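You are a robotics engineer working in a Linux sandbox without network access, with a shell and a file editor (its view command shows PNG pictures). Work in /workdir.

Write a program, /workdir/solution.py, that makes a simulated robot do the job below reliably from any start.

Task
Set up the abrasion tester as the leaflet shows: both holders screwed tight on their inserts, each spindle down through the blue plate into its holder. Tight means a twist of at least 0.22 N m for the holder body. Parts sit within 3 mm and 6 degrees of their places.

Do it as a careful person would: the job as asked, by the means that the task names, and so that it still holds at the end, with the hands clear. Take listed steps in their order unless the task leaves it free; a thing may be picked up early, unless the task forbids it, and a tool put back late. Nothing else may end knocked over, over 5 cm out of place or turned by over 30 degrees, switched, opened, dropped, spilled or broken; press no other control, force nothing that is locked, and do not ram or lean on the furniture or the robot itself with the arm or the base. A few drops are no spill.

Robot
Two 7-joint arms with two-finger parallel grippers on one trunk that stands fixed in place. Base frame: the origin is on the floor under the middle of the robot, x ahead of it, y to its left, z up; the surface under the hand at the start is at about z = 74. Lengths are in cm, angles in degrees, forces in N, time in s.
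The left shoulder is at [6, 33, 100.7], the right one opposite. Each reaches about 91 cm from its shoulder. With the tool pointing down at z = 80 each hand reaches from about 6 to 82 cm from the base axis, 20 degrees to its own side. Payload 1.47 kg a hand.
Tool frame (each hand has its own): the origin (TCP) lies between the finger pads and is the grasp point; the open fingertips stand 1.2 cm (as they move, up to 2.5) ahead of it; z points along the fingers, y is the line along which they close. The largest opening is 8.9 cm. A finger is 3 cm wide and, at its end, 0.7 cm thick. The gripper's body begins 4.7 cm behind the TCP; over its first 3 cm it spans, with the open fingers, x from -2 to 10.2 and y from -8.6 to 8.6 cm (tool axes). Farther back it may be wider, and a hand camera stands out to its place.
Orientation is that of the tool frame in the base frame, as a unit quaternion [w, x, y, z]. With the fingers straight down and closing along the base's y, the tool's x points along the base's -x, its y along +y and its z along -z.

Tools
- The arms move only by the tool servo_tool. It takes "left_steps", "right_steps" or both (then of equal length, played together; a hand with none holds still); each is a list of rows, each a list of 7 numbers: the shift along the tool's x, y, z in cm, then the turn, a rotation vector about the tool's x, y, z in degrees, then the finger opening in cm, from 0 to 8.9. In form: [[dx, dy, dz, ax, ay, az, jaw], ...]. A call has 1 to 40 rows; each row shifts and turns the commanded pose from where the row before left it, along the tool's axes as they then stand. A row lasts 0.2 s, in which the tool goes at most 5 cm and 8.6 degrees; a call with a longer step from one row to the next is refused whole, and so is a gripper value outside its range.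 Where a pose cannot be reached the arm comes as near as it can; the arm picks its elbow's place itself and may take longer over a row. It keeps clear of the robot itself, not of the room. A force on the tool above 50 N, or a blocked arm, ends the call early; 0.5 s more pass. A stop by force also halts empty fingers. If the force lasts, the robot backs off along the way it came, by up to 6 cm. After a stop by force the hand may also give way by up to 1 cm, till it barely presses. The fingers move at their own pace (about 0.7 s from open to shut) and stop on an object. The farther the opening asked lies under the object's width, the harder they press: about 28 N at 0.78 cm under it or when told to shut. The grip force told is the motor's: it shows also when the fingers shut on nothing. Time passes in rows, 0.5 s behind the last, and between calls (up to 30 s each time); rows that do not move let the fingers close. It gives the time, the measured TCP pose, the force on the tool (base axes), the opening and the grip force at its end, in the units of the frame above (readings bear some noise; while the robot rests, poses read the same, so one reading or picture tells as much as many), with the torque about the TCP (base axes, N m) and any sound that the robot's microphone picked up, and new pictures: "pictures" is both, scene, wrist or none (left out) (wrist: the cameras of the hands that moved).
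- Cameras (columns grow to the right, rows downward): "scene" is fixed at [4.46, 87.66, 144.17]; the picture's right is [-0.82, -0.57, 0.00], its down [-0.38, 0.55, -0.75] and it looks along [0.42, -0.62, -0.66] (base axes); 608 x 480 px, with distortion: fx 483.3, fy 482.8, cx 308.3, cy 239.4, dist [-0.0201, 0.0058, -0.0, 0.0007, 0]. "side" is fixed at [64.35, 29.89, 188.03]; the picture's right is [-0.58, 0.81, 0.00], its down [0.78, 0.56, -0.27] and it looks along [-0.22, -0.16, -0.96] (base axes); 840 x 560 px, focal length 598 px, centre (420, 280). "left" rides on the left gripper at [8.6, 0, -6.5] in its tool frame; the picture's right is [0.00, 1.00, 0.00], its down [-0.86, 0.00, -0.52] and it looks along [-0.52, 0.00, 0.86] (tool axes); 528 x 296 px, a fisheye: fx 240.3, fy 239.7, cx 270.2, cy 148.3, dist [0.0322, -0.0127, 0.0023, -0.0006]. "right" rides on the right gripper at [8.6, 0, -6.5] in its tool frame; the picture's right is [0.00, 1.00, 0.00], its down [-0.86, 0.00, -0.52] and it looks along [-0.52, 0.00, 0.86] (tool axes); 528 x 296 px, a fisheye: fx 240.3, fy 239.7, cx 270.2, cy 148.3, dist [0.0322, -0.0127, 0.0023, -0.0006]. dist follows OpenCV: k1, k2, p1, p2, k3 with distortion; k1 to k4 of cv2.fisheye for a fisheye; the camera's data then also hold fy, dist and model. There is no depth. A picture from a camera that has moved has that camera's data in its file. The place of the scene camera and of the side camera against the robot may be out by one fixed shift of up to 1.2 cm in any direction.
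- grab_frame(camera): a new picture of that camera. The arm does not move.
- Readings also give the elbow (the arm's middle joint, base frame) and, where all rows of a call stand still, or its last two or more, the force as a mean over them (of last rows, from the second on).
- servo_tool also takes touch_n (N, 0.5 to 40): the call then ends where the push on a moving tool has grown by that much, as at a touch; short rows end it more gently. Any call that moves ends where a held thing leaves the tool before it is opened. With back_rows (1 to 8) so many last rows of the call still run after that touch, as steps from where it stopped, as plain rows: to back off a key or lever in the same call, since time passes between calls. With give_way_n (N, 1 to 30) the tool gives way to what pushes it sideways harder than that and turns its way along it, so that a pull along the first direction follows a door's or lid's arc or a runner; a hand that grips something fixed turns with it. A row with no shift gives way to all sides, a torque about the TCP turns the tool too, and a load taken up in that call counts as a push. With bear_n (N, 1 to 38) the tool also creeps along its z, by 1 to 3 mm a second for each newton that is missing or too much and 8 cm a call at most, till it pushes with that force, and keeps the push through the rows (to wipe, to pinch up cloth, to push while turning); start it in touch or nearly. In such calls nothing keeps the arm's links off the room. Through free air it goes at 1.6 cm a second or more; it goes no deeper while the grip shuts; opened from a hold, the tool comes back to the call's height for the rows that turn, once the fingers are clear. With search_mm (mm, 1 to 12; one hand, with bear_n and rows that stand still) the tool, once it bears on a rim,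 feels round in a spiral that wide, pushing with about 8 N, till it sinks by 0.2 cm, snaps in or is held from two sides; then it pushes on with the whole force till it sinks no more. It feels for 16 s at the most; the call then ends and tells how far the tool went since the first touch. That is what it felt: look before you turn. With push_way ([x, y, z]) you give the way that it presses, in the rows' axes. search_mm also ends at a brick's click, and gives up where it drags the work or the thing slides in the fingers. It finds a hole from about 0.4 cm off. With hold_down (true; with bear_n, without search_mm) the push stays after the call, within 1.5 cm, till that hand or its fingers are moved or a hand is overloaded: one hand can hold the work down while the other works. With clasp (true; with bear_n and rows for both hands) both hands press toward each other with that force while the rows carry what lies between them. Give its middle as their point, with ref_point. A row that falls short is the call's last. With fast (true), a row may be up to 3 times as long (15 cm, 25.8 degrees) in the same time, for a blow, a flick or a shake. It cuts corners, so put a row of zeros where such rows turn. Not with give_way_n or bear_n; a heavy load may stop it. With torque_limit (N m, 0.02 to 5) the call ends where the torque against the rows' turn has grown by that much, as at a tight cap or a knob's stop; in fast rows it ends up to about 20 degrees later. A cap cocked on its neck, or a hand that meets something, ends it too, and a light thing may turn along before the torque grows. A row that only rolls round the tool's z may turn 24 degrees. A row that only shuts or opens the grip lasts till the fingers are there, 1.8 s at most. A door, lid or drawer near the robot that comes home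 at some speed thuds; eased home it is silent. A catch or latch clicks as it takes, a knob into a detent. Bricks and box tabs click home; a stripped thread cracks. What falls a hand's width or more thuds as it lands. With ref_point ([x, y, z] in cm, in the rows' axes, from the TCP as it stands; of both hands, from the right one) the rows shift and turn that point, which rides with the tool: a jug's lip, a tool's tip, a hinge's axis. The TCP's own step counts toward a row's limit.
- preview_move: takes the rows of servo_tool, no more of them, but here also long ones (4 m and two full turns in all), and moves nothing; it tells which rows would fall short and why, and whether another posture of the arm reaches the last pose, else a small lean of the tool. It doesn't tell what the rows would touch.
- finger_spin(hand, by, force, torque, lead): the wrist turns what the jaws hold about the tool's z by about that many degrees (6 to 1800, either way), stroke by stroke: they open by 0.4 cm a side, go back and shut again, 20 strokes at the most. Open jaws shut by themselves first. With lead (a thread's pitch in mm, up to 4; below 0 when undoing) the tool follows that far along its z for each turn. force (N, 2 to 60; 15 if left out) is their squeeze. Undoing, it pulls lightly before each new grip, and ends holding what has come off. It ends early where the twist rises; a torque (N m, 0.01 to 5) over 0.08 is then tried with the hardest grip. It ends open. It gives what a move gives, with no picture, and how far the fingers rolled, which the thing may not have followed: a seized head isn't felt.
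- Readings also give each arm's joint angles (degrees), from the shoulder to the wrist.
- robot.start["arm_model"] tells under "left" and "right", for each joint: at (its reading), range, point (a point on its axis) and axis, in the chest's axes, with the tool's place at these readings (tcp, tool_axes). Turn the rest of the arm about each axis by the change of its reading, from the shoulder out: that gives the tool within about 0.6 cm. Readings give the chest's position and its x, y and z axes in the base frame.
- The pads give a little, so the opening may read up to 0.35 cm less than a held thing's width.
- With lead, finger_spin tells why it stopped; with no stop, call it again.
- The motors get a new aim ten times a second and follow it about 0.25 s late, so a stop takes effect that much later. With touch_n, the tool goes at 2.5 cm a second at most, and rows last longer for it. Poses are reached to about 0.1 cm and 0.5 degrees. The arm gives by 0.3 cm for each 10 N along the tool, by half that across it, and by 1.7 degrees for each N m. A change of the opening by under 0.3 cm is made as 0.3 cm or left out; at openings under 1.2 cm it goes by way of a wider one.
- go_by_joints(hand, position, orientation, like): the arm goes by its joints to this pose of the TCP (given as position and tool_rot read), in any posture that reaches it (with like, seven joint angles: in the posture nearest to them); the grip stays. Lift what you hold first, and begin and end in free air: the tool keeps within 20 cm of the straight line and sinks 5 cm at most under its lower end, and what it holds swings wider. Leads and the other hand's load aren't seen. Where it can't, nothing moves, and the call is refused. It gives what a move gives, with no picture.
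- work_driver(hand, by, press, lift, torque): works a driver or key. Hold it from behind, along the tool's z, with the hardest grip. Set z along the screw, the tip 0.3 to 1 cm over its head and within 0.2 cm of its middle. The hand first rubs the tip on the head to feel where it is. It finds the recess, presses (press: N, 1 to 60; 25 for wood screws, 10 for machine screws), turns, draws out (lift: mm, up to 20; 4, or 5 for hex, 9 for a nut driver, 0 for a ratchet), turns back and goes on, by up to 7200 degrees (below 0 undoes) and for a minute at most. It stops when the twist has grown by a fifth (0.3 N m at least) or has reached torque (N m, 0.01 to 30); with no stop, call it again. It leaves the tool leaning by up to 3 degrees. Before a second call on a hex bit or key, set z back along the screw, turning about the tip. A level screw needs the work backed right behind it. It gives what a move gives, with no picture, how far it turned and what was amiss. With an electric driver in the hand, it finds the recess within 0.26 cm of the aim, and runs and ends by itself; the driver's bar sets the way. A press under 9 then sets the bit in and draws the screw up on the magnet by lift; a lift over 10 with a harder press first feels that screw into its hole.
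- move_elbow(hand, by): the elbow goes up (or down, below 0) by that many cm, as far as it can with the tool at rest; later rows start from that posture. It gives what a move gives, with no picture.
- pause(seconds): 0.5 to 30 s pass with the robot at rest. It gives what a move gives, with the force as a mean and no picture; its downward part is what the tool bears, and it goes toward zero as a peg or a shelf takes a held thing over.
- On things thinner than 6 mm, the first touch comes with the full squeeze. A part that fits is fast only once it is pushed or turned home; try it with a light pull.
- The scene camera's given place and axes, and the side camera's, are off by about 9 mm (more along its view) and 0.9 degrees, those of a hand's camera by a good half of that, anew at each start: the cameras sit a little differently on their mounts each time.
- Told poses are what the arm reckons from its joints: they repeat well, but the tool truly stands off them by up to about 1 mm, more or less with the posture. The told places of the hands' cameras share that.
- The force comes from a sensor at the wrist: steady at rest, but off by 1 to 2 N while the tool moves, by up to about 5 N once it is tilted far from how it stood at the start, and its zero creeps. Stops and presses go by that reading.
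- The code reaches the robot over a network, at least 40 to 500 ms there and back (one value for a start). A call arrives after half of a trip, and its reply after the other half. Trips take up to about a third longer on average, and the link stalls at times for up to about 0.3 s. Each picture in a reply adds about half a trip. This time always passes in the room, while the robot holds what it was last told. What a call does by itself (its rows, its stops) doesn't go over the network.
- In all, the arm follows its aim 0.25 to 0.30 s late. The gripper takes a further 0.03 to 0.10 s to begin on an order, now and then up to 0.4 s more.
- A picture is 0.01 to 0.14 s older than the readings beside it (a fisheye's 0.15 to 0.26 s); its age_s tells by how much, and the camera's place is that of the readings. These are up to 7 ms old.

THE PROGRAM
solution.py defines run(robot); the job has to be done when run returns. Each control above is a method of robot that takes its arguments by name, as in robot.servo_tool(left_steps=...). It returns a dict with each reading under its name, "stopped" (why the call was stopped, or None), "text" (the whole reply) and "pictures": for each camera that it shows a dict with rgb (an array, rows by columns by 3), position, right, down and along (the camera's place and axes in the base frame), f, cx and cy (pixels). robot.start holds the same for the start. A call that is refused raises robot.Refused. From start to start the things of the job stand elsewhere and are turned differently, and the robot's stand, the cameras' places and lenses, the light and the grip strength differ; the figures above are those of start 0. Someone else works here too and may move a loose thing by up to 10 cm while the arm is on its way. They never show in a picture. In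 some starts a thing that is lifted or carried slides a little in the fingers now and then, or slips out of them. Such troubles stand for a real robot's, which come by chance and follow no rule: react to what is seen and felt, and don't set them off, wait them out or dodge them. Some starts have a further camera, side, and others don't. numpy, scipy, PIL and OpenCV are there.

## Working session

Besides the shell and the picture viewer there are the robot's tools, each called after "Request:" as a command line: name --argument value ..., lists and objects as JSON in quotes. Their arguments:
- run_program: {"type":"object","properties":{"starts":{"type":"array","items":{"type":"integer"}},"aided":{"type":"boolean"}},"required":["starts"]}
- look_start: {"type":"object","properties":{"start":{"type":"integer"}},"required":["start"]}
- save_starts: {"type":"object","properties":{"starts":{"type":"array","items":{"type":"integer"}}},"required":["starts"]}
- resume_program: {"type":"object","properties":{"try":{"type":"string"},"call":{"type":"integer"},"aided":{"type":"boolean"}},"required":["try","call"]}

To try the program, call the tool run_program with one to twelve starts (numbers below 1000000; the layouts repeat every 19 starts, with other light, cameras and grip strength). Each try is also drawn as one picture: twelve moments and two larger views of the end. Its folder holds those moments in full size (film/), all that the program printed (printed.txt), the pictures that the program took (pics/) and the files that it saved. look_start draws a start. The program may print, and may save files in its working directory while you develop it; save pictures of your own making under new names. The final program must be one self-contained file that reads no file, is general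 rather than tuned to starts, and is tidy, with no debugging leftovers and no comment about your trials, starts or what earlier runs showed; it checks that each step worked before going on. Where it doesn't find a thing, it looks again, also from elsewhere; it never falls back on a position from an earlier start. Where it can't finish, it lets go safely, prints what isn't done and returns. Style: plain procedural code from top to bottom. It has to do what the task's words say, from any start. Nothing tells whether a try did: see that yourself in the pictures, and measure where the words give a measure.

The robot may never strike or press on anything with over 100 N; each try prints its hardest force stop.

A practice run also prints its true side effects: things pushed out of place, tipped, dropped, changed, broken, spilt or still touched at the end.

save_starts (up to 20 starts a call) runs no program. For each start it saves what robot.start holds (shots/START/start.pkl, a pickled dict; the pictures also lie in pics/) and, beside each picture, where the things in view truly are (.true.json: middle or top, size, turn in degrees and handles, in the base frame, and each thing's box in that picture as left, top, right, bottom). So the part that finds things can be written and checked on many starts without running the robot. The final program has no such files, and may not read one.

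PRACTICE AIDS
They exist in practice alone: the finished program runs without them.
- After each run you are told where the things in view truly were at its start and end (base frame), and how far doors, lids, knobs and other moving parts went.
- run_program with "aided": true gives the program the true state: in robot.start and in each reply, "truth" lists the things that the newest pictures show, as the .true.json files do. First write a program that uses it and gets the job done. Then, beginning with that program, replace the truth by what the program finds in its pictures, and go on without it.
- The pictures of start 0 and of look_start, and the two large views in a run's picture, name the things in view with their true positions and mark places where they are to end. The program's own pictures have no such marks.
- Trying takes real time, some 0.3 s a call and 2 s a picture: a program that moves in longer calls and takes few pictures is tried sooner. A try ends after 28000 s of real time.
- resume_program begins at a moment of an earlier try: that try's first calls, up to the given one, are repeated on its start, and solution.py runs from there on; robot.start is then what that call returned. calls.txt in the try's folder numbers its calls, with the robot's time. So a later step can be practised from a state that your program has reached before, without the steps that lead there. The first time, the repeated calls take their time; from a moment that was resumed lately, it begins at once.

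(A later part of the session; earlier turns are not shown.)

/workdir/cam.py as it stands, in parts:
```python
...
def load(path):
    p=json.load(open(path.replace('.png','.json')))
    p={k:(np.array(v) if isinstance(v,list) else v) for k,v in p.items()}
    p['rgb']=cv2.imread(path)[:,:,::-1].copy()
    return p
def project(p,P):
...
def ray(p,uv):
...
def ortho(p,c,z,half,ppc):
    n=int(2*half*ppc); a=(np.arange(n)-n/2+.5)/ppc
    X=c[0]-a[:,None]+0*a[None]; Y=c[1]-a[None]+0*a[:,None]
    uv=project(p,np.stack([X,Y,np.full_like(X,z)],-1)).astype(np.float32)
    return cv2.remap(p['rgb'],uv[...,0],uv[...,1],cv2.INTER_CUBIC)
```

View /workdir/v/a.png

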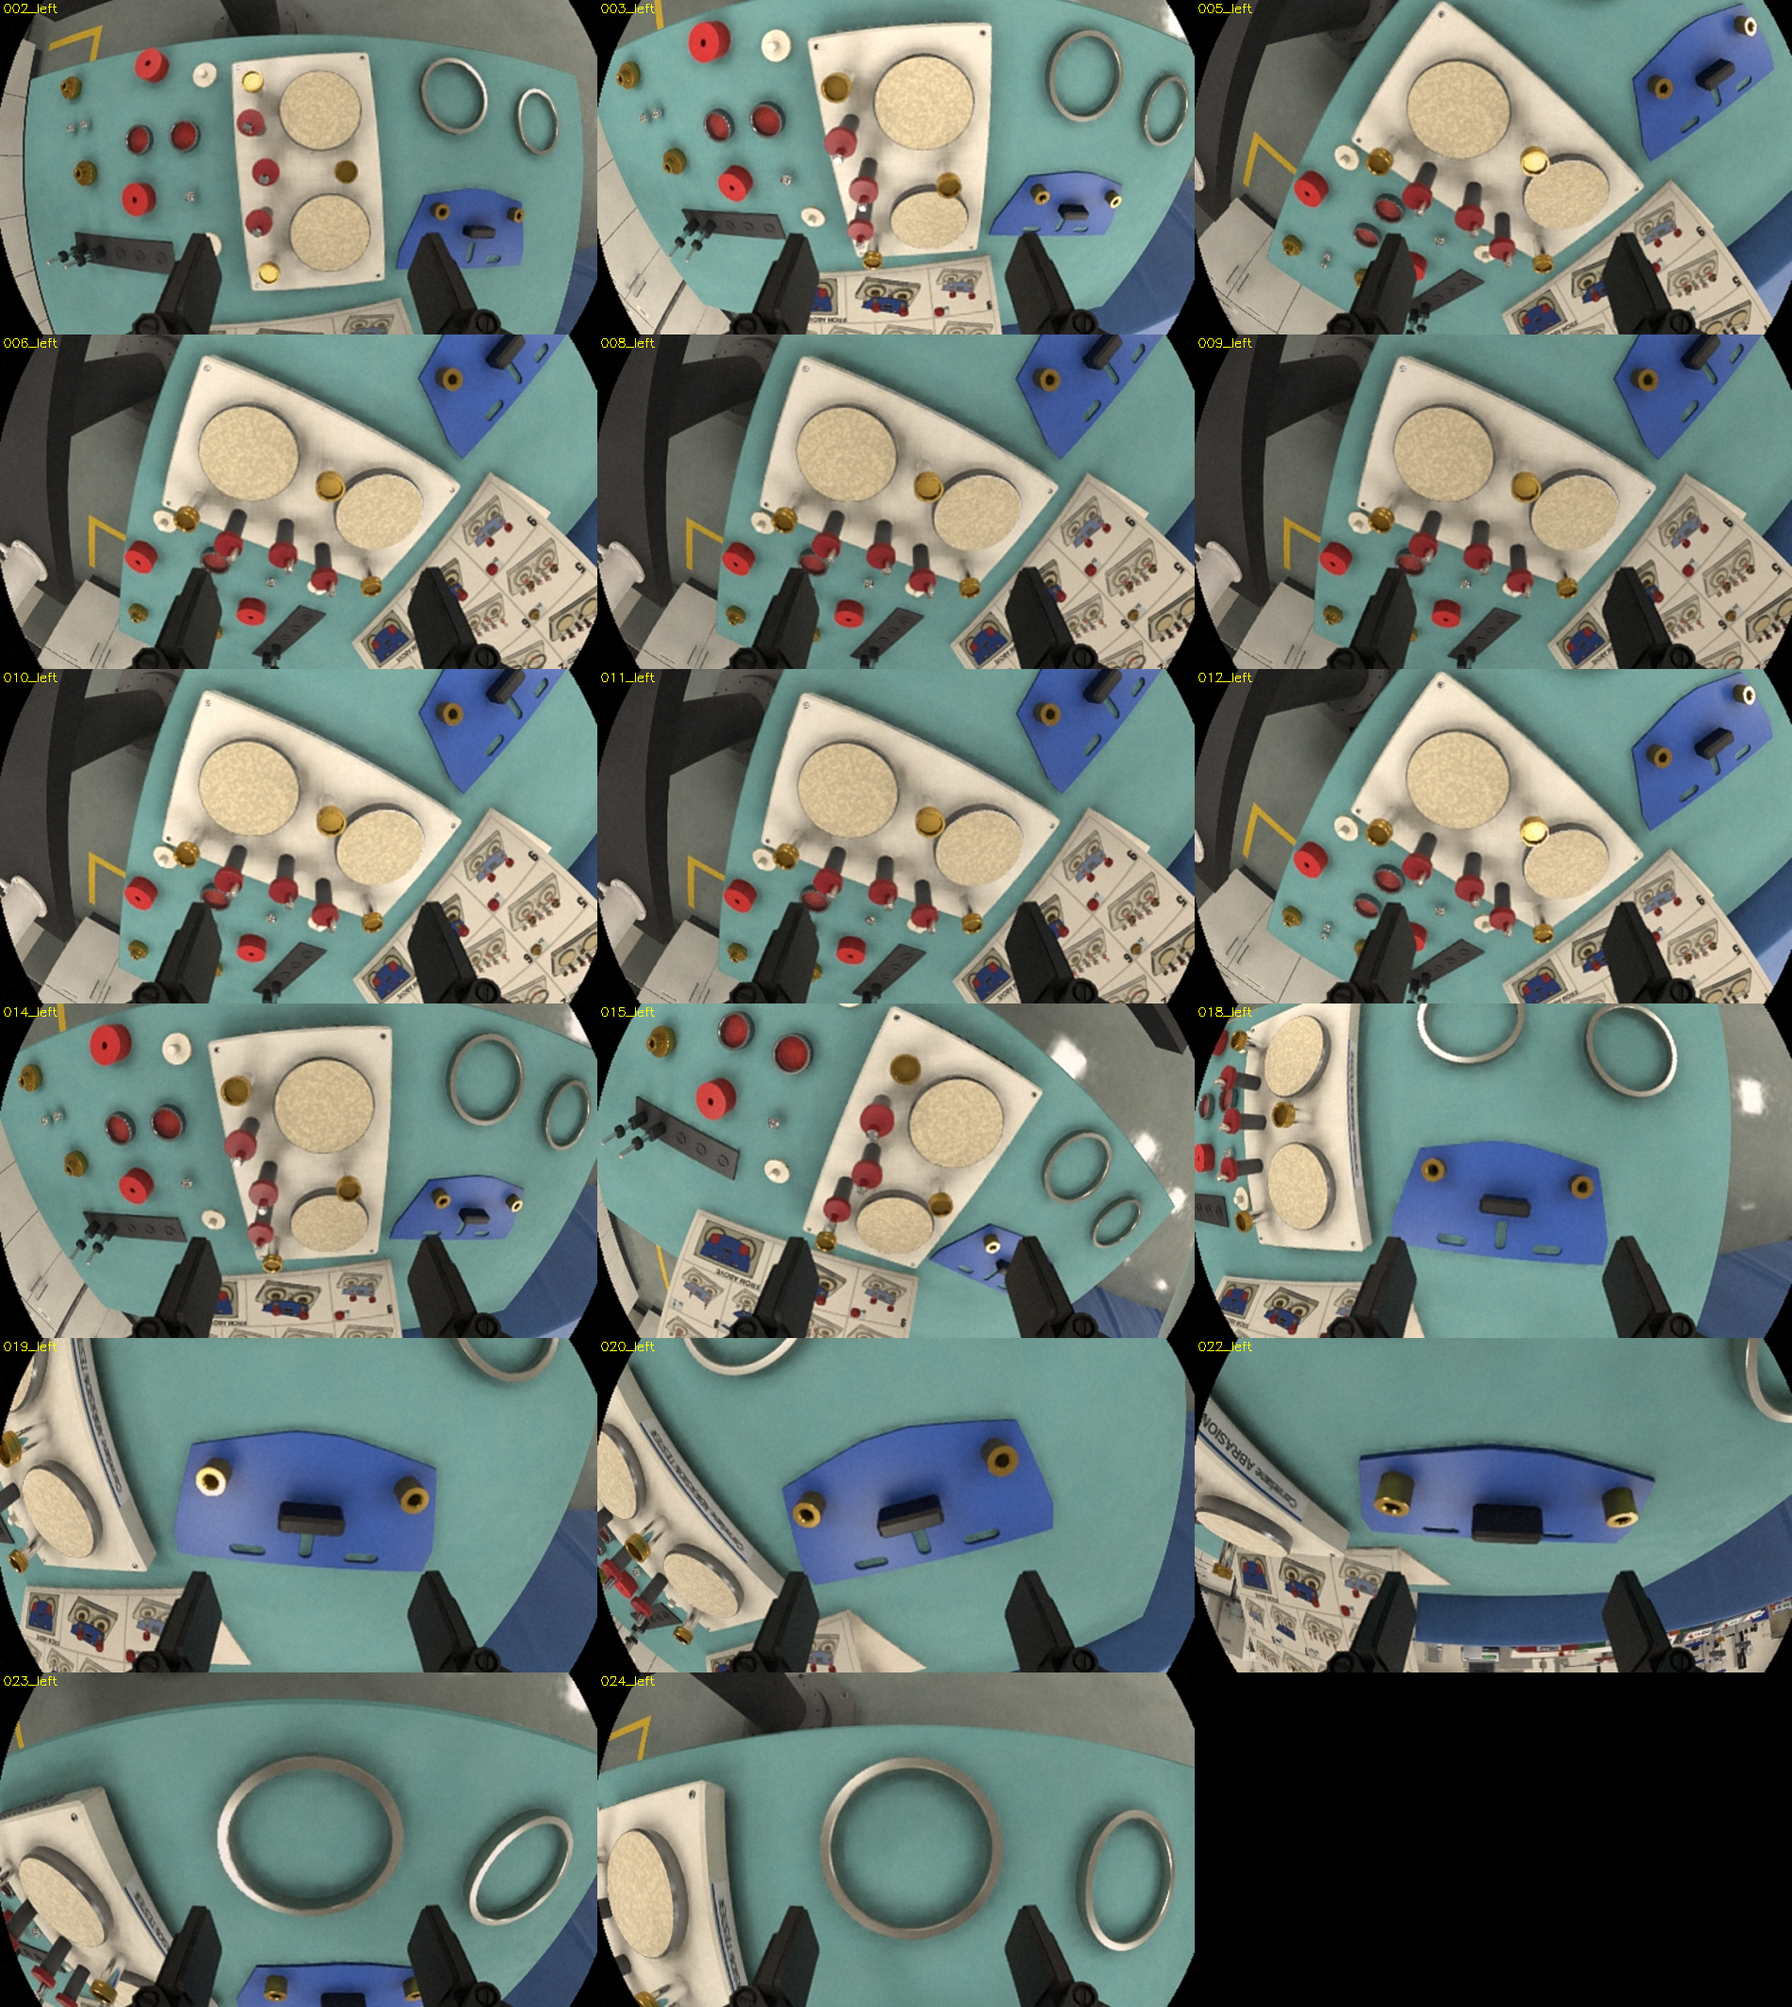

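View /workdir/v/b.png

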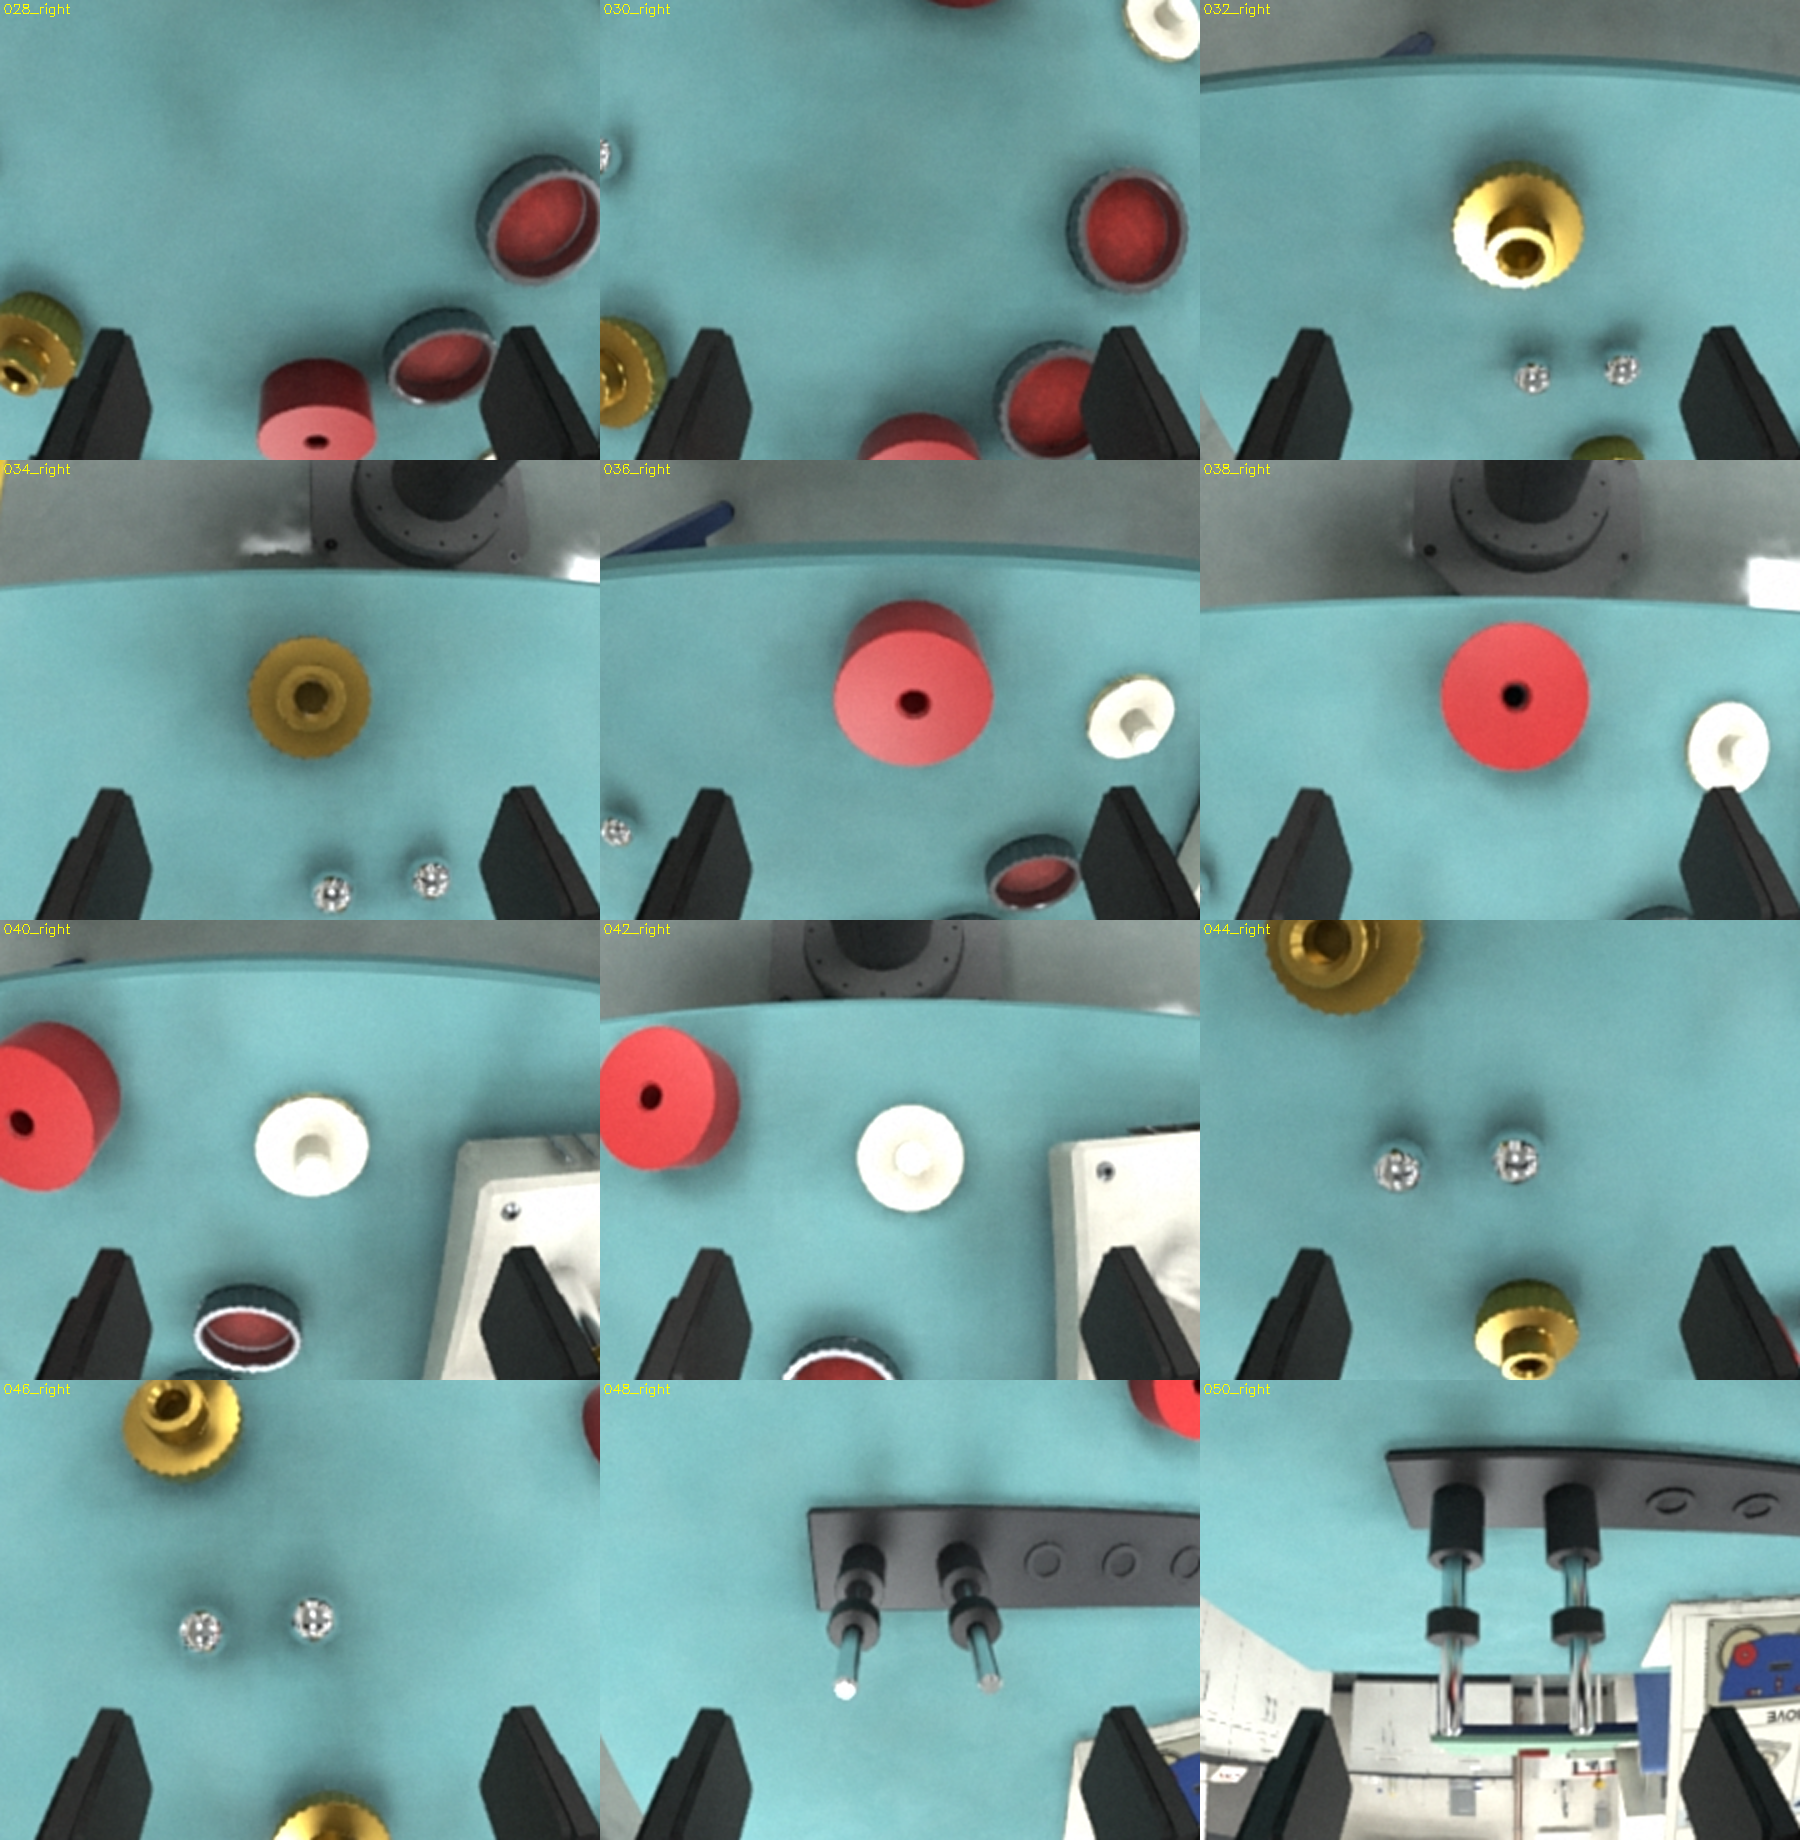

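```bash
cd /workdir; cat > ba.py <<'E'
import glob,sys,itertools
from cam import *
from scipy.optimize import least_squares
from scipy.spatial.transform import Rotation as Rot
def corr(p,x):
    q=dict(p); M=np.stack([p['right'],p['down'],p['along']],1)
    U,_,V=np.linalg.svd(M); M=U@V
    q['position']=p['position']+M@x[:3]; M=M@Rot.from_rotvec(x[3:6],degrees=True).as_matrix()
    q['right'],q['down'],q['along']=M.T
    return q
def calib(files):
    P=[load(f) for f in files]
    sift=cv2.SIFT_create(contrastThreshold=.02)
    K=[]
    for p in P:
        g=cv2.resize(cv2.cvtColor(p['rgb'],cv2.COLOR_RGB2GRAY),None,fx=2,fy=2,interpolation=cv2.INTER_CUBIC)
        k,d=sift.detectAndCompute(g,None); K.append((np.array([a.pt for a in k])/2-.25-.125,d))
    M=[]
    for i,j in itertools.combinations(range(len(P)),2):
        if np.linalg.norm(P[i]['position']-P[j]['position'])<3: continue
        m=[a for a,b in cv2.BFMatcher().knnMatch(K[i][1],K[j][1],2) if a.distance<.7*b.distance]
        if len(m)>3: M.append((i,j,K[i][0][[a.queryIdx for a in m]],K[j][0][[a.trainIdx for a in m]]))
    def res(x):
        Q=[corr(p,x) for p in P]; out=[]
        for i,j,a,b in M:
            ra,rb=ray(Q[i],a),ray(Q[j],b); t=Q[j]['position']-Q[i]['position']; t/=np.linalg.norm(t)
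            e=np.cross(ra,rb)@t
            out.append(240*e/np.sqrt(np.sum(np.cross(t,ra)**2+np.cross(t,rb)**2,1)))
        return np.concatenate(out)
    x=np.zeros(6)
    for fs in (3,1,.4): x=least_squares(res,x,loss='cauchy',f_scale=fs).x
    r=res(x); print(len(r),np.median(abs(res(0*x))),np.median(abs(r)),x.round(3))
    return x
if __name__=='__main__':
    np.save('x_left0.npy',calib(sorted(glob.glob('runs/003_start0/pics/*left.png'))+sorted(glob.glob('runs/002_start0/pics/*left.png'))[1:]))
    calib(sorted(glob.glob('runs/003_start0/pics/*left.png')))
    np.save('x_right0.npy',calib(sorted(glob.glob('runs/003_start0/pics/*right.png'))))
E
python3 ba.py
python3 - <<'E'
import cv2,numpy as np
ims=[cv2.imread(f'shots/{s}/pics/000_{h}.png')[170:296,130:420] for s in range(6) for h in ('left','right')]
ims=[cv2.resize(i,None,fx=2,fy=2) for i in ims]
for i in ims:
    cv2.line(i,(0,48),(580,48),(0,0,255)); cv2.line(i,(92,0),(92,200),(0,0,255)); cv2.line(i,(502,0),(502,200),(0,0,255))
cv2.imwrite('v/a.png',np.vstack([np.hstack(ims[i:i+3]) for i in range(0,12,3)]))
import json
for s in range(6): print(json.load(open(f'shots/{s}/pics/000_left.json')))
E
```

```text
37581 3.3853653298101336 2.5502122070836126 [-0.435 -0.257 -0.477  0.133 -0.002 -0.301]
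16850 4.7757489102122985 4.619304612134357 [-0.453 -0.228 -0.398  0.172  0.012 -0.263]
3355 13.459873674542063 13.49537644794809 [ 0.575  0.066 -0.603  0.133  0.427 -0.052]
{'position': [27.61, 14.96, 115.95], 'right': [0.0023, 1.0, 0.0013], 'down': [0.8558, -0.0026, 0.5173], 'along': [0.5173, -0.0001, -0.8558], 'f': 240.3, 'cx': 270.2, 'cy': 148.3, 'fy': 239.7, 'dist': [0.0322, -0.0127, 0.0023, -0.0006], 'model': 'fisheye', 'age_s': 0.22}
{'position': [32.6, 21.0, 111.99], 'right': [0.0028, 1.0, -0.0009], 'down': [0.8566, -0.0019, 0.5159], 'along': [0.5159, -0.0022, -0.8566], 'f': 240.3, 'cx': 270.2, 'cy': 148.3, 'fy': 239.7, 'dist': [0.0322, -0.0127, 0.0023, -0.0006], 'model': 'fisheye', 'age_s': 0.204}
{'position': [32.78, 44.09, 115.66], 'right': [0.0003, 1.0, -0.0005], 'down': [0.8559, -0.0001, 0.5172], 'along': [0.5172, -0.0005, -0.8559], 'f': 240.3, 'cx': 270.2, 'cy': 148.3, 'fy': 239.7, 'dist': [0.0322, -0.0127, 0.0023, -0.0006], 'model': 'fisheye', 'age_s': 0.205}
{'position': [28.52, 12.32, 113.82], 'right': [0.0009, 1.0, 0.001], 'down': [0.8557, -0.0013, 0.5173], 'along': [0.5173, 0.0003, -0.8557], 'f': 240.3, 'cx': 270.2, 'cy': 148.3, 'fy': 239.7, 'dist': [0.0322, -0.0127, 0.0023, -0.0006], 'model': 'fisheye', 'age_s': 0.257}
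{'position': [27.22, 15.69, 115.46], 'right': [0.0008, 1.0, 0.0001], 'down': [0.8567, -0.0008, 0.516], 'along': [0.516, -0.0003, -0.8567], 'f': 240.3, 'cx': 270.2, 'cy': 148.3, 'fy': 239.7, 'dist': [0.0322, -0.0127, 0.0023, -0.0006], 'model': 'fisheye', 'age_s': 0.152}
{'position': [35.13, 15.03, 109.92], 'right': [-0.0, 1.0, -0.0007], 'down': [0.8552, 0.0004, 0.5183], 'along': [0.5183, -0.0007, -0.8552], 'f': 240.3, 'cx': 270.2, 'cy': 148.3, 'fy': 239.7, 'dist': [0.0322, -0.0127, 0.0023, -0.0006], 'model': 'fisheye', 'age_s': 0.181}
```

View /workdir/v/a.png

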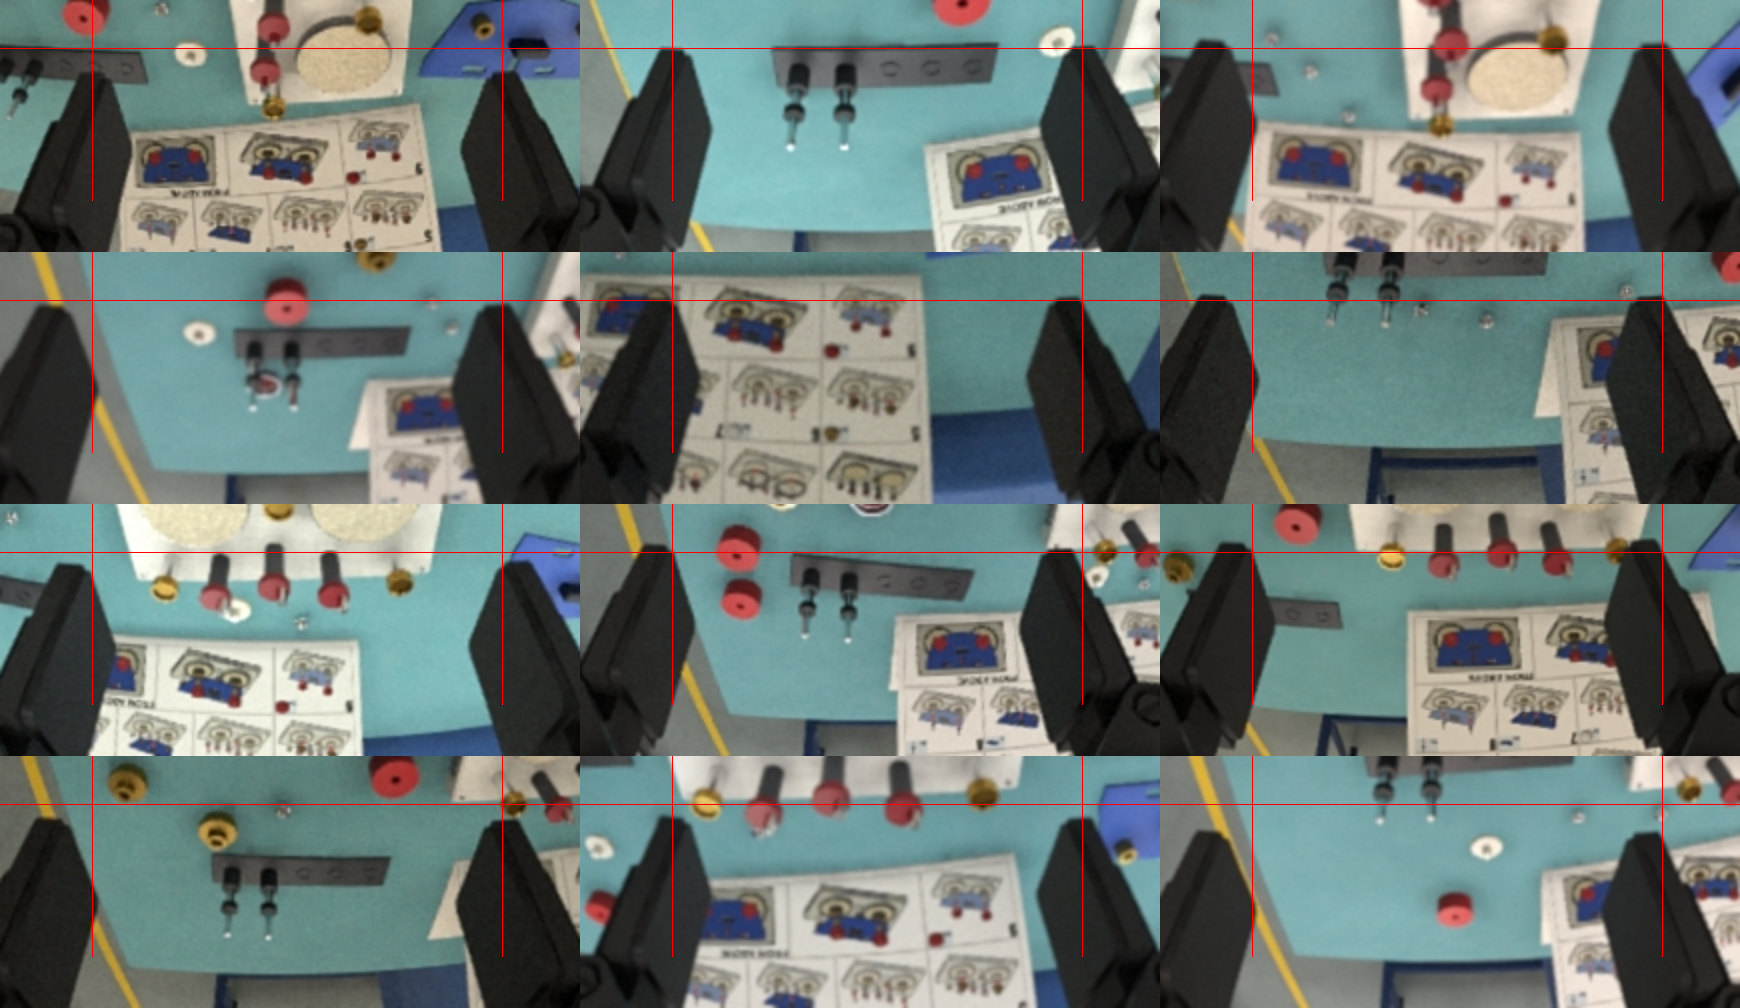

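```bash
cd /workdir; sed -i 's/if a.distance<.7\*b.distance\]/if a.distance<.7*b.distance and np.linalg.norm(K[i][0][a.queryIdx]-K[j][0][a.trainIdx])>4]/' ba.py; python3 ba.py
python3 - <<'E'
import pickle,numpy as np
from scipy.spatial.transform import Rotation as Rot
for s in range(8):
    st=pickle.load(open(f'shots/{s}/start.pkl','rb'))
    for h in ('left','right'):
        p=st['pictures'][h]; q=st[h+'_tool_rot']; R=Rot.from_quat([*q[1:],q[0]]); am=st['arm_model'][h]
        M=np.stack([p['right'],p['down'],p['along']],1)
        print(s,h,R.inv().apply(p['position']-st[h+'_position']).round(2), (R.inv().as_matrix()@M).round(4)[:,2], np.round(np.array(am['tcp'])+[0,0,100.7]-st[h+'_position'],2), np.round(np.array(am['tcp'])+[0,0,100.7]-p['position'],2))
E
python3 - <<'E'
from ba import *
x=np.load('x_left0.npy')
P={n:corr(load(f'runs/003_start0/pics/{n:03d}_left.png'),x) for n in (2,3,5,6,15,18)}
rows=[]
for z in (77,79,82.5):
    rows.append(np.hstack([ortho(P[n],(54.7,18.5),z,17,14)[:,70:-70] for n in (2,3,6,15)]))
cv2.imwrite('v/a.png',np.vstack(rows)[:,:,::-1])
E
```

```text
32246 2.3980524899007243 1.2454281594043244 [-0.435 -0.257 -0.477  0.134 -0.002 -0.301]
14345 2.6766671531403845 1.363484075091421 [-0.455 -0.232 -0.392  0.171  0.015 -0.264]
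1919 19.71648808173274 19.42938034866793 [ 0.161  0.074 -0.608  0.136  0.415 -0.054]
0 left [ 8.59  0.01 -6.38] [-5.173e-01 -1.000e-04  8.558e-01] [ 0.    0.01 -0.02] [ 8.59  0.   -6.4 ]
0 right [ 8.71  0.1  -6.35] [-5.178e-01 -4.000e-04  8.555e-01] [-0.01  0.02 -0.01] [ 8.7  -0.08 -6.36]
1 left [ 8.64 -0.01 -6.43] [-0.5176 -0.0022  0.8556] [0.   0.   0.02] [ 8.63  0.01 -6.43]
1 right [ 8.55 -0.04 -6.39] [-5.159e-01 -5.000e-04  8.566e-01] [-0.01  0.   -0.01] [ 8.55  0.04 -6.38]
2 left [ 8.7   0.01 -6.4 ] [-5.172e-01 -5.000e-04  8.559e-01] [-0.04  0.01  0.  ] [ 8.66  0.   -6.4 ]
2 right [ 8.55 -0.1  -6.37] [-5.17e-01 -5.00e-04  8.56e-01] [0.01 0.01 0.  ] [ 8.56  0.11 -6.37]
3 left [ 8.65 -0.07 -6.4 ] [-5.173e-01  3.000e-04  8.557e-01] [-0.01 -0.03  0.  ] [ 8.64  0.04 -6.4 ]
3 right [ 8.58  0.09 -6.38] [-0.5179  0.0014  0.8555] [-0.02  0.01  0.01] [ 8.56 -0.08 -6.37]
4 left [ 8.6  -0.05 -6.44] [-5.160e-01  7.000e-04  8.567e-01] [ 0.   -0.01  0.01] [ 8.6   0.02 -6.43]
4 right [ 8.6   0.09 -6.4 ] [-5.168e-01  8.000e-04  8.561e-01] [0.   0.02 0.01] [ 8.6  -0.07 -6.39]
5 left [ 8.67 -0.02 -6.45] [-5.183e-01 -7.000e-04  8.552e-01] [-0.04  0.    0.01] [ 8.63  0.02 -6.44]
5 right [ 8.55  0.01 -6.41] [-5.182e-01 -1.000e-04  8.553e-01] [0.01 0.01 0.  ] [ 8.56  0.   -6.41]
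6 left [ 8.62 -0.04 -6.37] [-0.5167  0.0014  0.8562] [-0.01  0.01 -0.02] [ 8.61  0.05 -6.39]
6 right [ 8.6   0.07 -6.38] [-0.5167  0.0011  0.8562] [0.   0.01 0.  ] [ 8.6  -0.06 -6.38]
7 left [ 8.64 -0.01 -6.37] [-5.176e-01 -5.000e-04  8.556e-01] [0.   0.01 0.  ] [ 8.64  0.02 -6.37]
7 right [ 8.53  0.   -6.38] [-0.5179 -0.001   0.8554] [0.   0.01 0.01] [ 8.53  0.01 -6.37]
```

View /workdir/v/a.png

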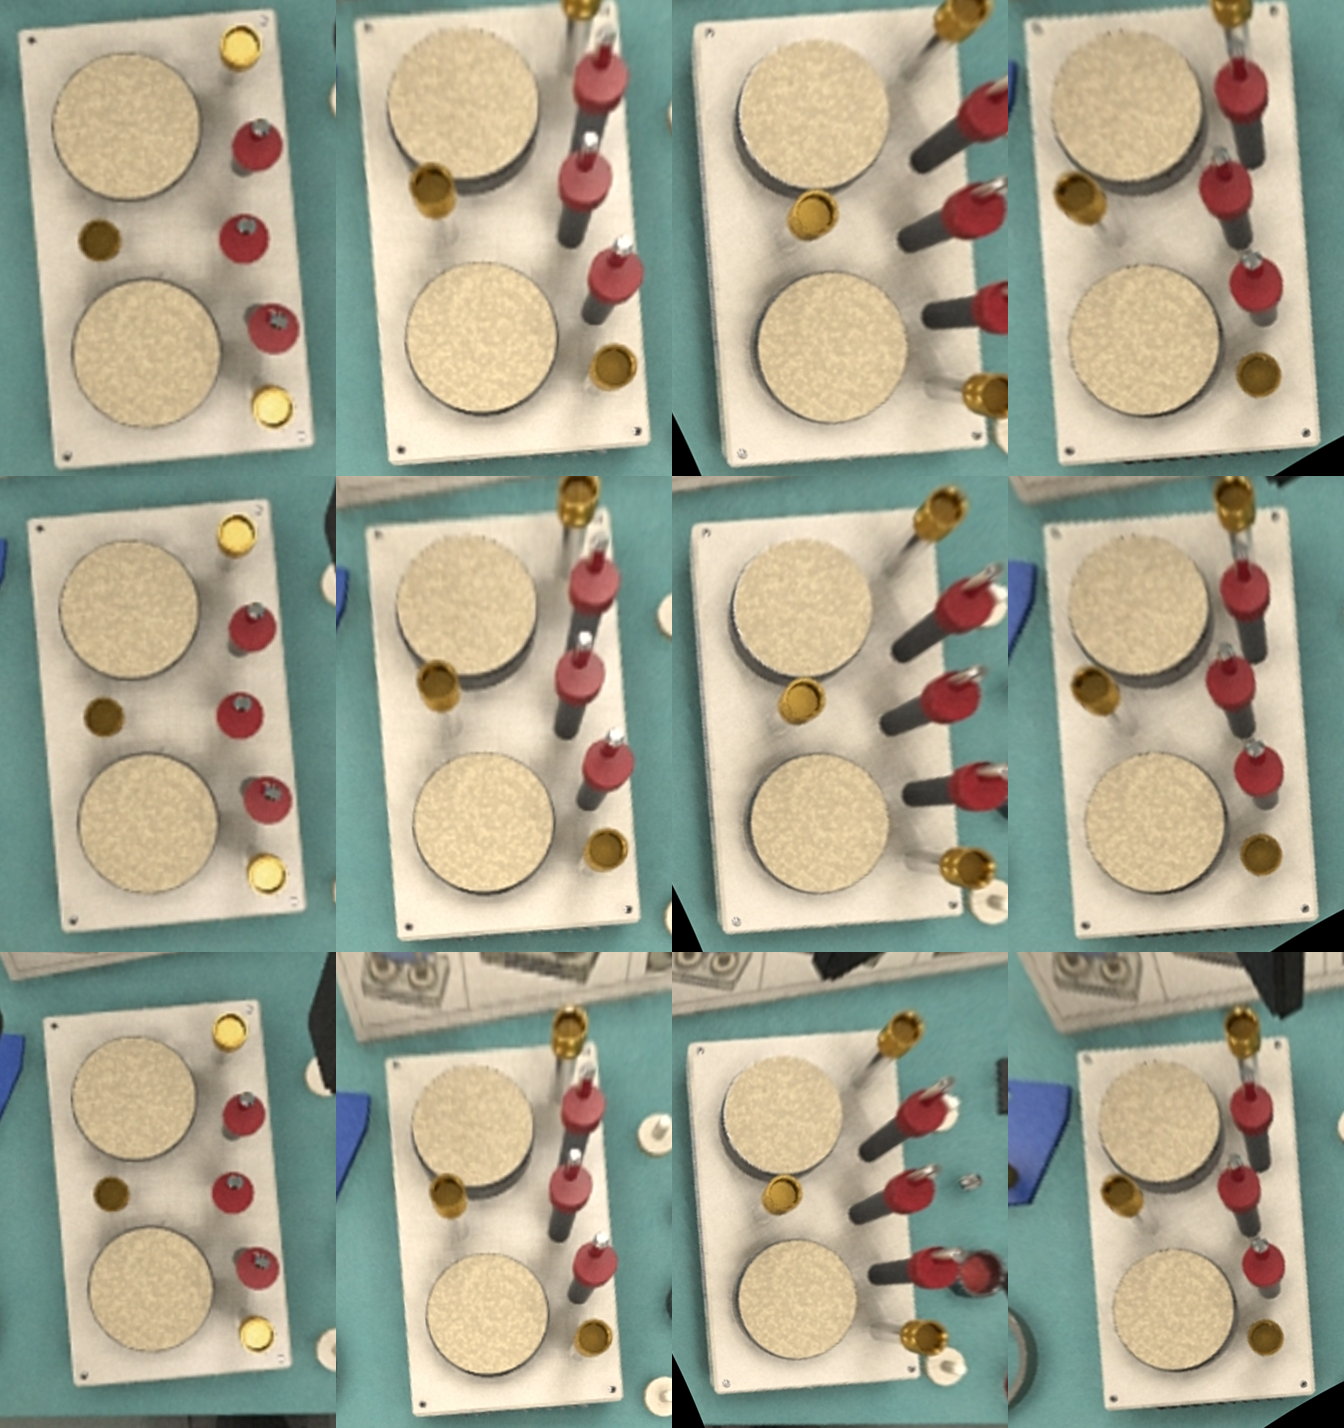

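```bash
cd /workdir; cat > fit0.py <<'E'
from ba import *
from scipy.ndimage import map_coordinates,gaussian_filter1d
def circ(cx,cy,z,r,n=48,a0=0,a1=360):
    a=np.radians(np.linspace(a0,a1,n,endpoint=False)+.5*(a1-a0)/n)
    return np.stack([cx+r*np.cos(a),cy+r*np.sin(a),z+0*a],1),np.stack([-np.sin(a),np.cos(a),0*a],1)
def seg(a,b,n=12):
    a,b=np.array(a,float),np.array(b,float); t=(np.arange(n)+.5)/n
    return a+t[:,None]*(b-a),np.tile((b-a)/np.linalg.norm(b-a),(n,1))
def place(P,x,y,yaw,z=0):
    return Rot.from_euler('z',yaw,degrees=True).apply(P)+[x,y,z]
def edges(p,P,T,R):
    uv=project(p,P); t=project(p,P+.01*T)-uv; t/=np.linalg.norm(t,axis=1,keepdims=True); n=np.stack([-t[:,1],t[:,0]],1)
    s=np.arange(-R-2,R+2.01,.25)
    img=p.setdefault('fl',p['rgb'].astype(np.float32))
    prof=0
    for o in (-1,0,1):
        q=(uv[:,None]+s[None,:,None]*n[:,None]+o*t[:,None]).astype(np.float32)
        prof=prof+cv2.remap(img,q[...,0],q[...,1],cv2.INTER_CUBIC)/3
    g=np.linalg.norm(gaussian_filter1d(prof,2,axis=1,order=1),axis=2)*4
    gg=g[:,8:-8]*np.exp(-.5*(s[8:-8]/(1.2*R))**2); k=gg.argmax(1)+8; i=np.arange(len(k))
    a,b,c=g[i,k-1],g[i,k],g[i,k+1]; ok=(b>=a)&(b>=c)&(b>6)&(uv[:,0]>4)&(uv[:,0]<523)&(uv[:,1]>4)&(uv[:,1]<291)
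    d=s[k]+.25*.5*(a-c)/np.minimum(a-2*b+c,-1e-6)
    return uv+d[:,None]*n,n,ok
def fit(pics,model,th,free,Rs=(5,3,2,1.5),draw=None,sc=3):
    th=dict(th)
    cx=lambda t:np.array([t.get('c%d'%i,0) for i in range(6)])
    for R in Rs:
        obs=[]
        for p in pics:
            q=corr(p,cx(th)); P,T=model(th,q); obs.append(edges(q,P,T,R))
        def res(v):
            t=dict(th); t.update(zip(free,v)); o=[]
            for p,(m,n,ok) in zip(pics,obs):
                q=corr(p,cx(t)); o.append(np.sum((project(q,model(t,q)[0])-m)*n,1)[ok])
            return np.concatenate(o)
        if free:
            r=least_squares(res,[th[k] for k in free],loss='cauchy',f_scale=max(.3,R/5),diff_step=None); th.update(zip(free,r.x))
    if free: print('med',np.median(abs(r.fun)).round(3),len(r.fun),{k:round(float(th[k]),3) for k in free})
    if draw:
        ims=[]
        for p in pics:
            q=corr(p,cx(th)); uv=project(q,model(th,q)[0]); im=cv2.resize(p['rgb'],None,fx=sc,fy=sc,interpolation=cv2.INTER_CUBIC)
            u=((uv+.5)*sc-.5)
            for a in u: cv2.circle(im,tuple(np.round(a).astype(int)),1,(0,255,0),-1)
            lo=np.clip(u.min(0)-20,0,None).astype(int); hi=(u.max(0)+20).astype(int)
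            ims.append(im[lo[1]:hi[1],lo[0]:hi[0]])
        h=max(i.shape[0] for i in ims);w=max(i.shape[1] for i in ims); cols=max(1,min(len(ims),1900//w))
        ims=[cv2.copyMakeBorder(i,0,h-i.shape[0],0,w-i.shape[1],0) for i in ims]
        while len(ims)%cols: ims.append(ims[0]*0)
        cv2.imwrite(draw,np.vstack([np.hstack(ims[i:i+cols]) for i in range(0,len(ims),cols)])[:,:,::-1])
    return th
def cat(L): return np.vstack([a for a,b in L]),np.vstack([b for a,b in L])
E
cat > m1.py <<'E'
from fit0 import *
x=np.load('x_left0.npy')
pics=[load(f'runs/003_start0/pics/{n:03d}_left.png') for n in (2,3,5,6,14,15,18,19,23,24)]
def base(t,q):
    L=[]
    for s in (-1,1):
        L+=[circ(s*t['dx'],t['dy'],t['dz'],t['dr']), circ(s*t['bx'],t['by'],t['bz'],t['br'],20), circ(s*t['rx'],t['ry'],t['rz'],t['rr'],20)]
        for u in (-1,1): L+=[circ(s*t['sx'],u*t['sy'],t['sz'],.27,8)]
    L+=[circ(0,t['by2'],t['bz'],t['br'],20),circ(0,t['ry2'],t['rz'],t['rr'],20)]
    P,T=cat(L); return place(P,t['x'],t['y'],t['yaw']),place(T,0,0,t['yaw'])
th=dict(x=54.7,y=18.5,yaw=184,dx=8,dy=-2.2,dz=78.5,dr=5,bx=11,by=6.4,by2=-4.3,bz=82,br=1.25,rx=5.6,ry=5.6,ry2=4.6,rz=82.3,rr=1.5,sx=14.3,sy=8,sz=77.2,**{'c%d'%i:x[i] for i in range(6)})
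th=fit(pics[:6],base,th,['dx','dy','dz','bx','by','by2','bz','rx','ry','ry2','rz','sx','sy','sz'],Rs=(8,6,4))
th=fit(pics,base,th,[k for k in th if k not in('y',)],Rs=(3,2,2,1.5))
fit([pics[i] for i in (0,1,3,7)],base,th,[],Rs=(),draw='v/a.png')
import pickle;pickle.dump(th,open('th0.pkl','wb'))
E
python3 m1.py
```

```text
med 0.717 1195 {'dx': 7.743, 'dy': -2.09, 'dz': 79.162, 'bx': 11.036, 'by': 5.591, 'by2': -4.072, 'bz': 82.34, 'rx': 5.778, 'ry': 6.07, 'ry2': 4.843, 'rz': 82.509, 'sx': 14.608, 'sy': 8.22, 'sz': 78.391}
med 0.259 1061 {'x': 54.749, 'yaw': 184.012, 'dx': 7.763, 'dy': -2.087, 'dz': 79.148, 'dr': 4.936, 'bx': 10.98, 'by': 5.575, 'by2': -4.167, 'bz': 82.63, 'br': 1.157, 'rx': 5.766, 'ry': 6.187, 'ry2': 4.851, 'rz': 82.465, 'rr': 1.527, 'sx': 14.767, 'sy': 8.249, 'sz': 78.174, 'c0': -0.168, 'c1': 0.057, 'c2': -0.715, 'c3': 0.707, 'c4': -0.445, 'c5': 0.06}
```

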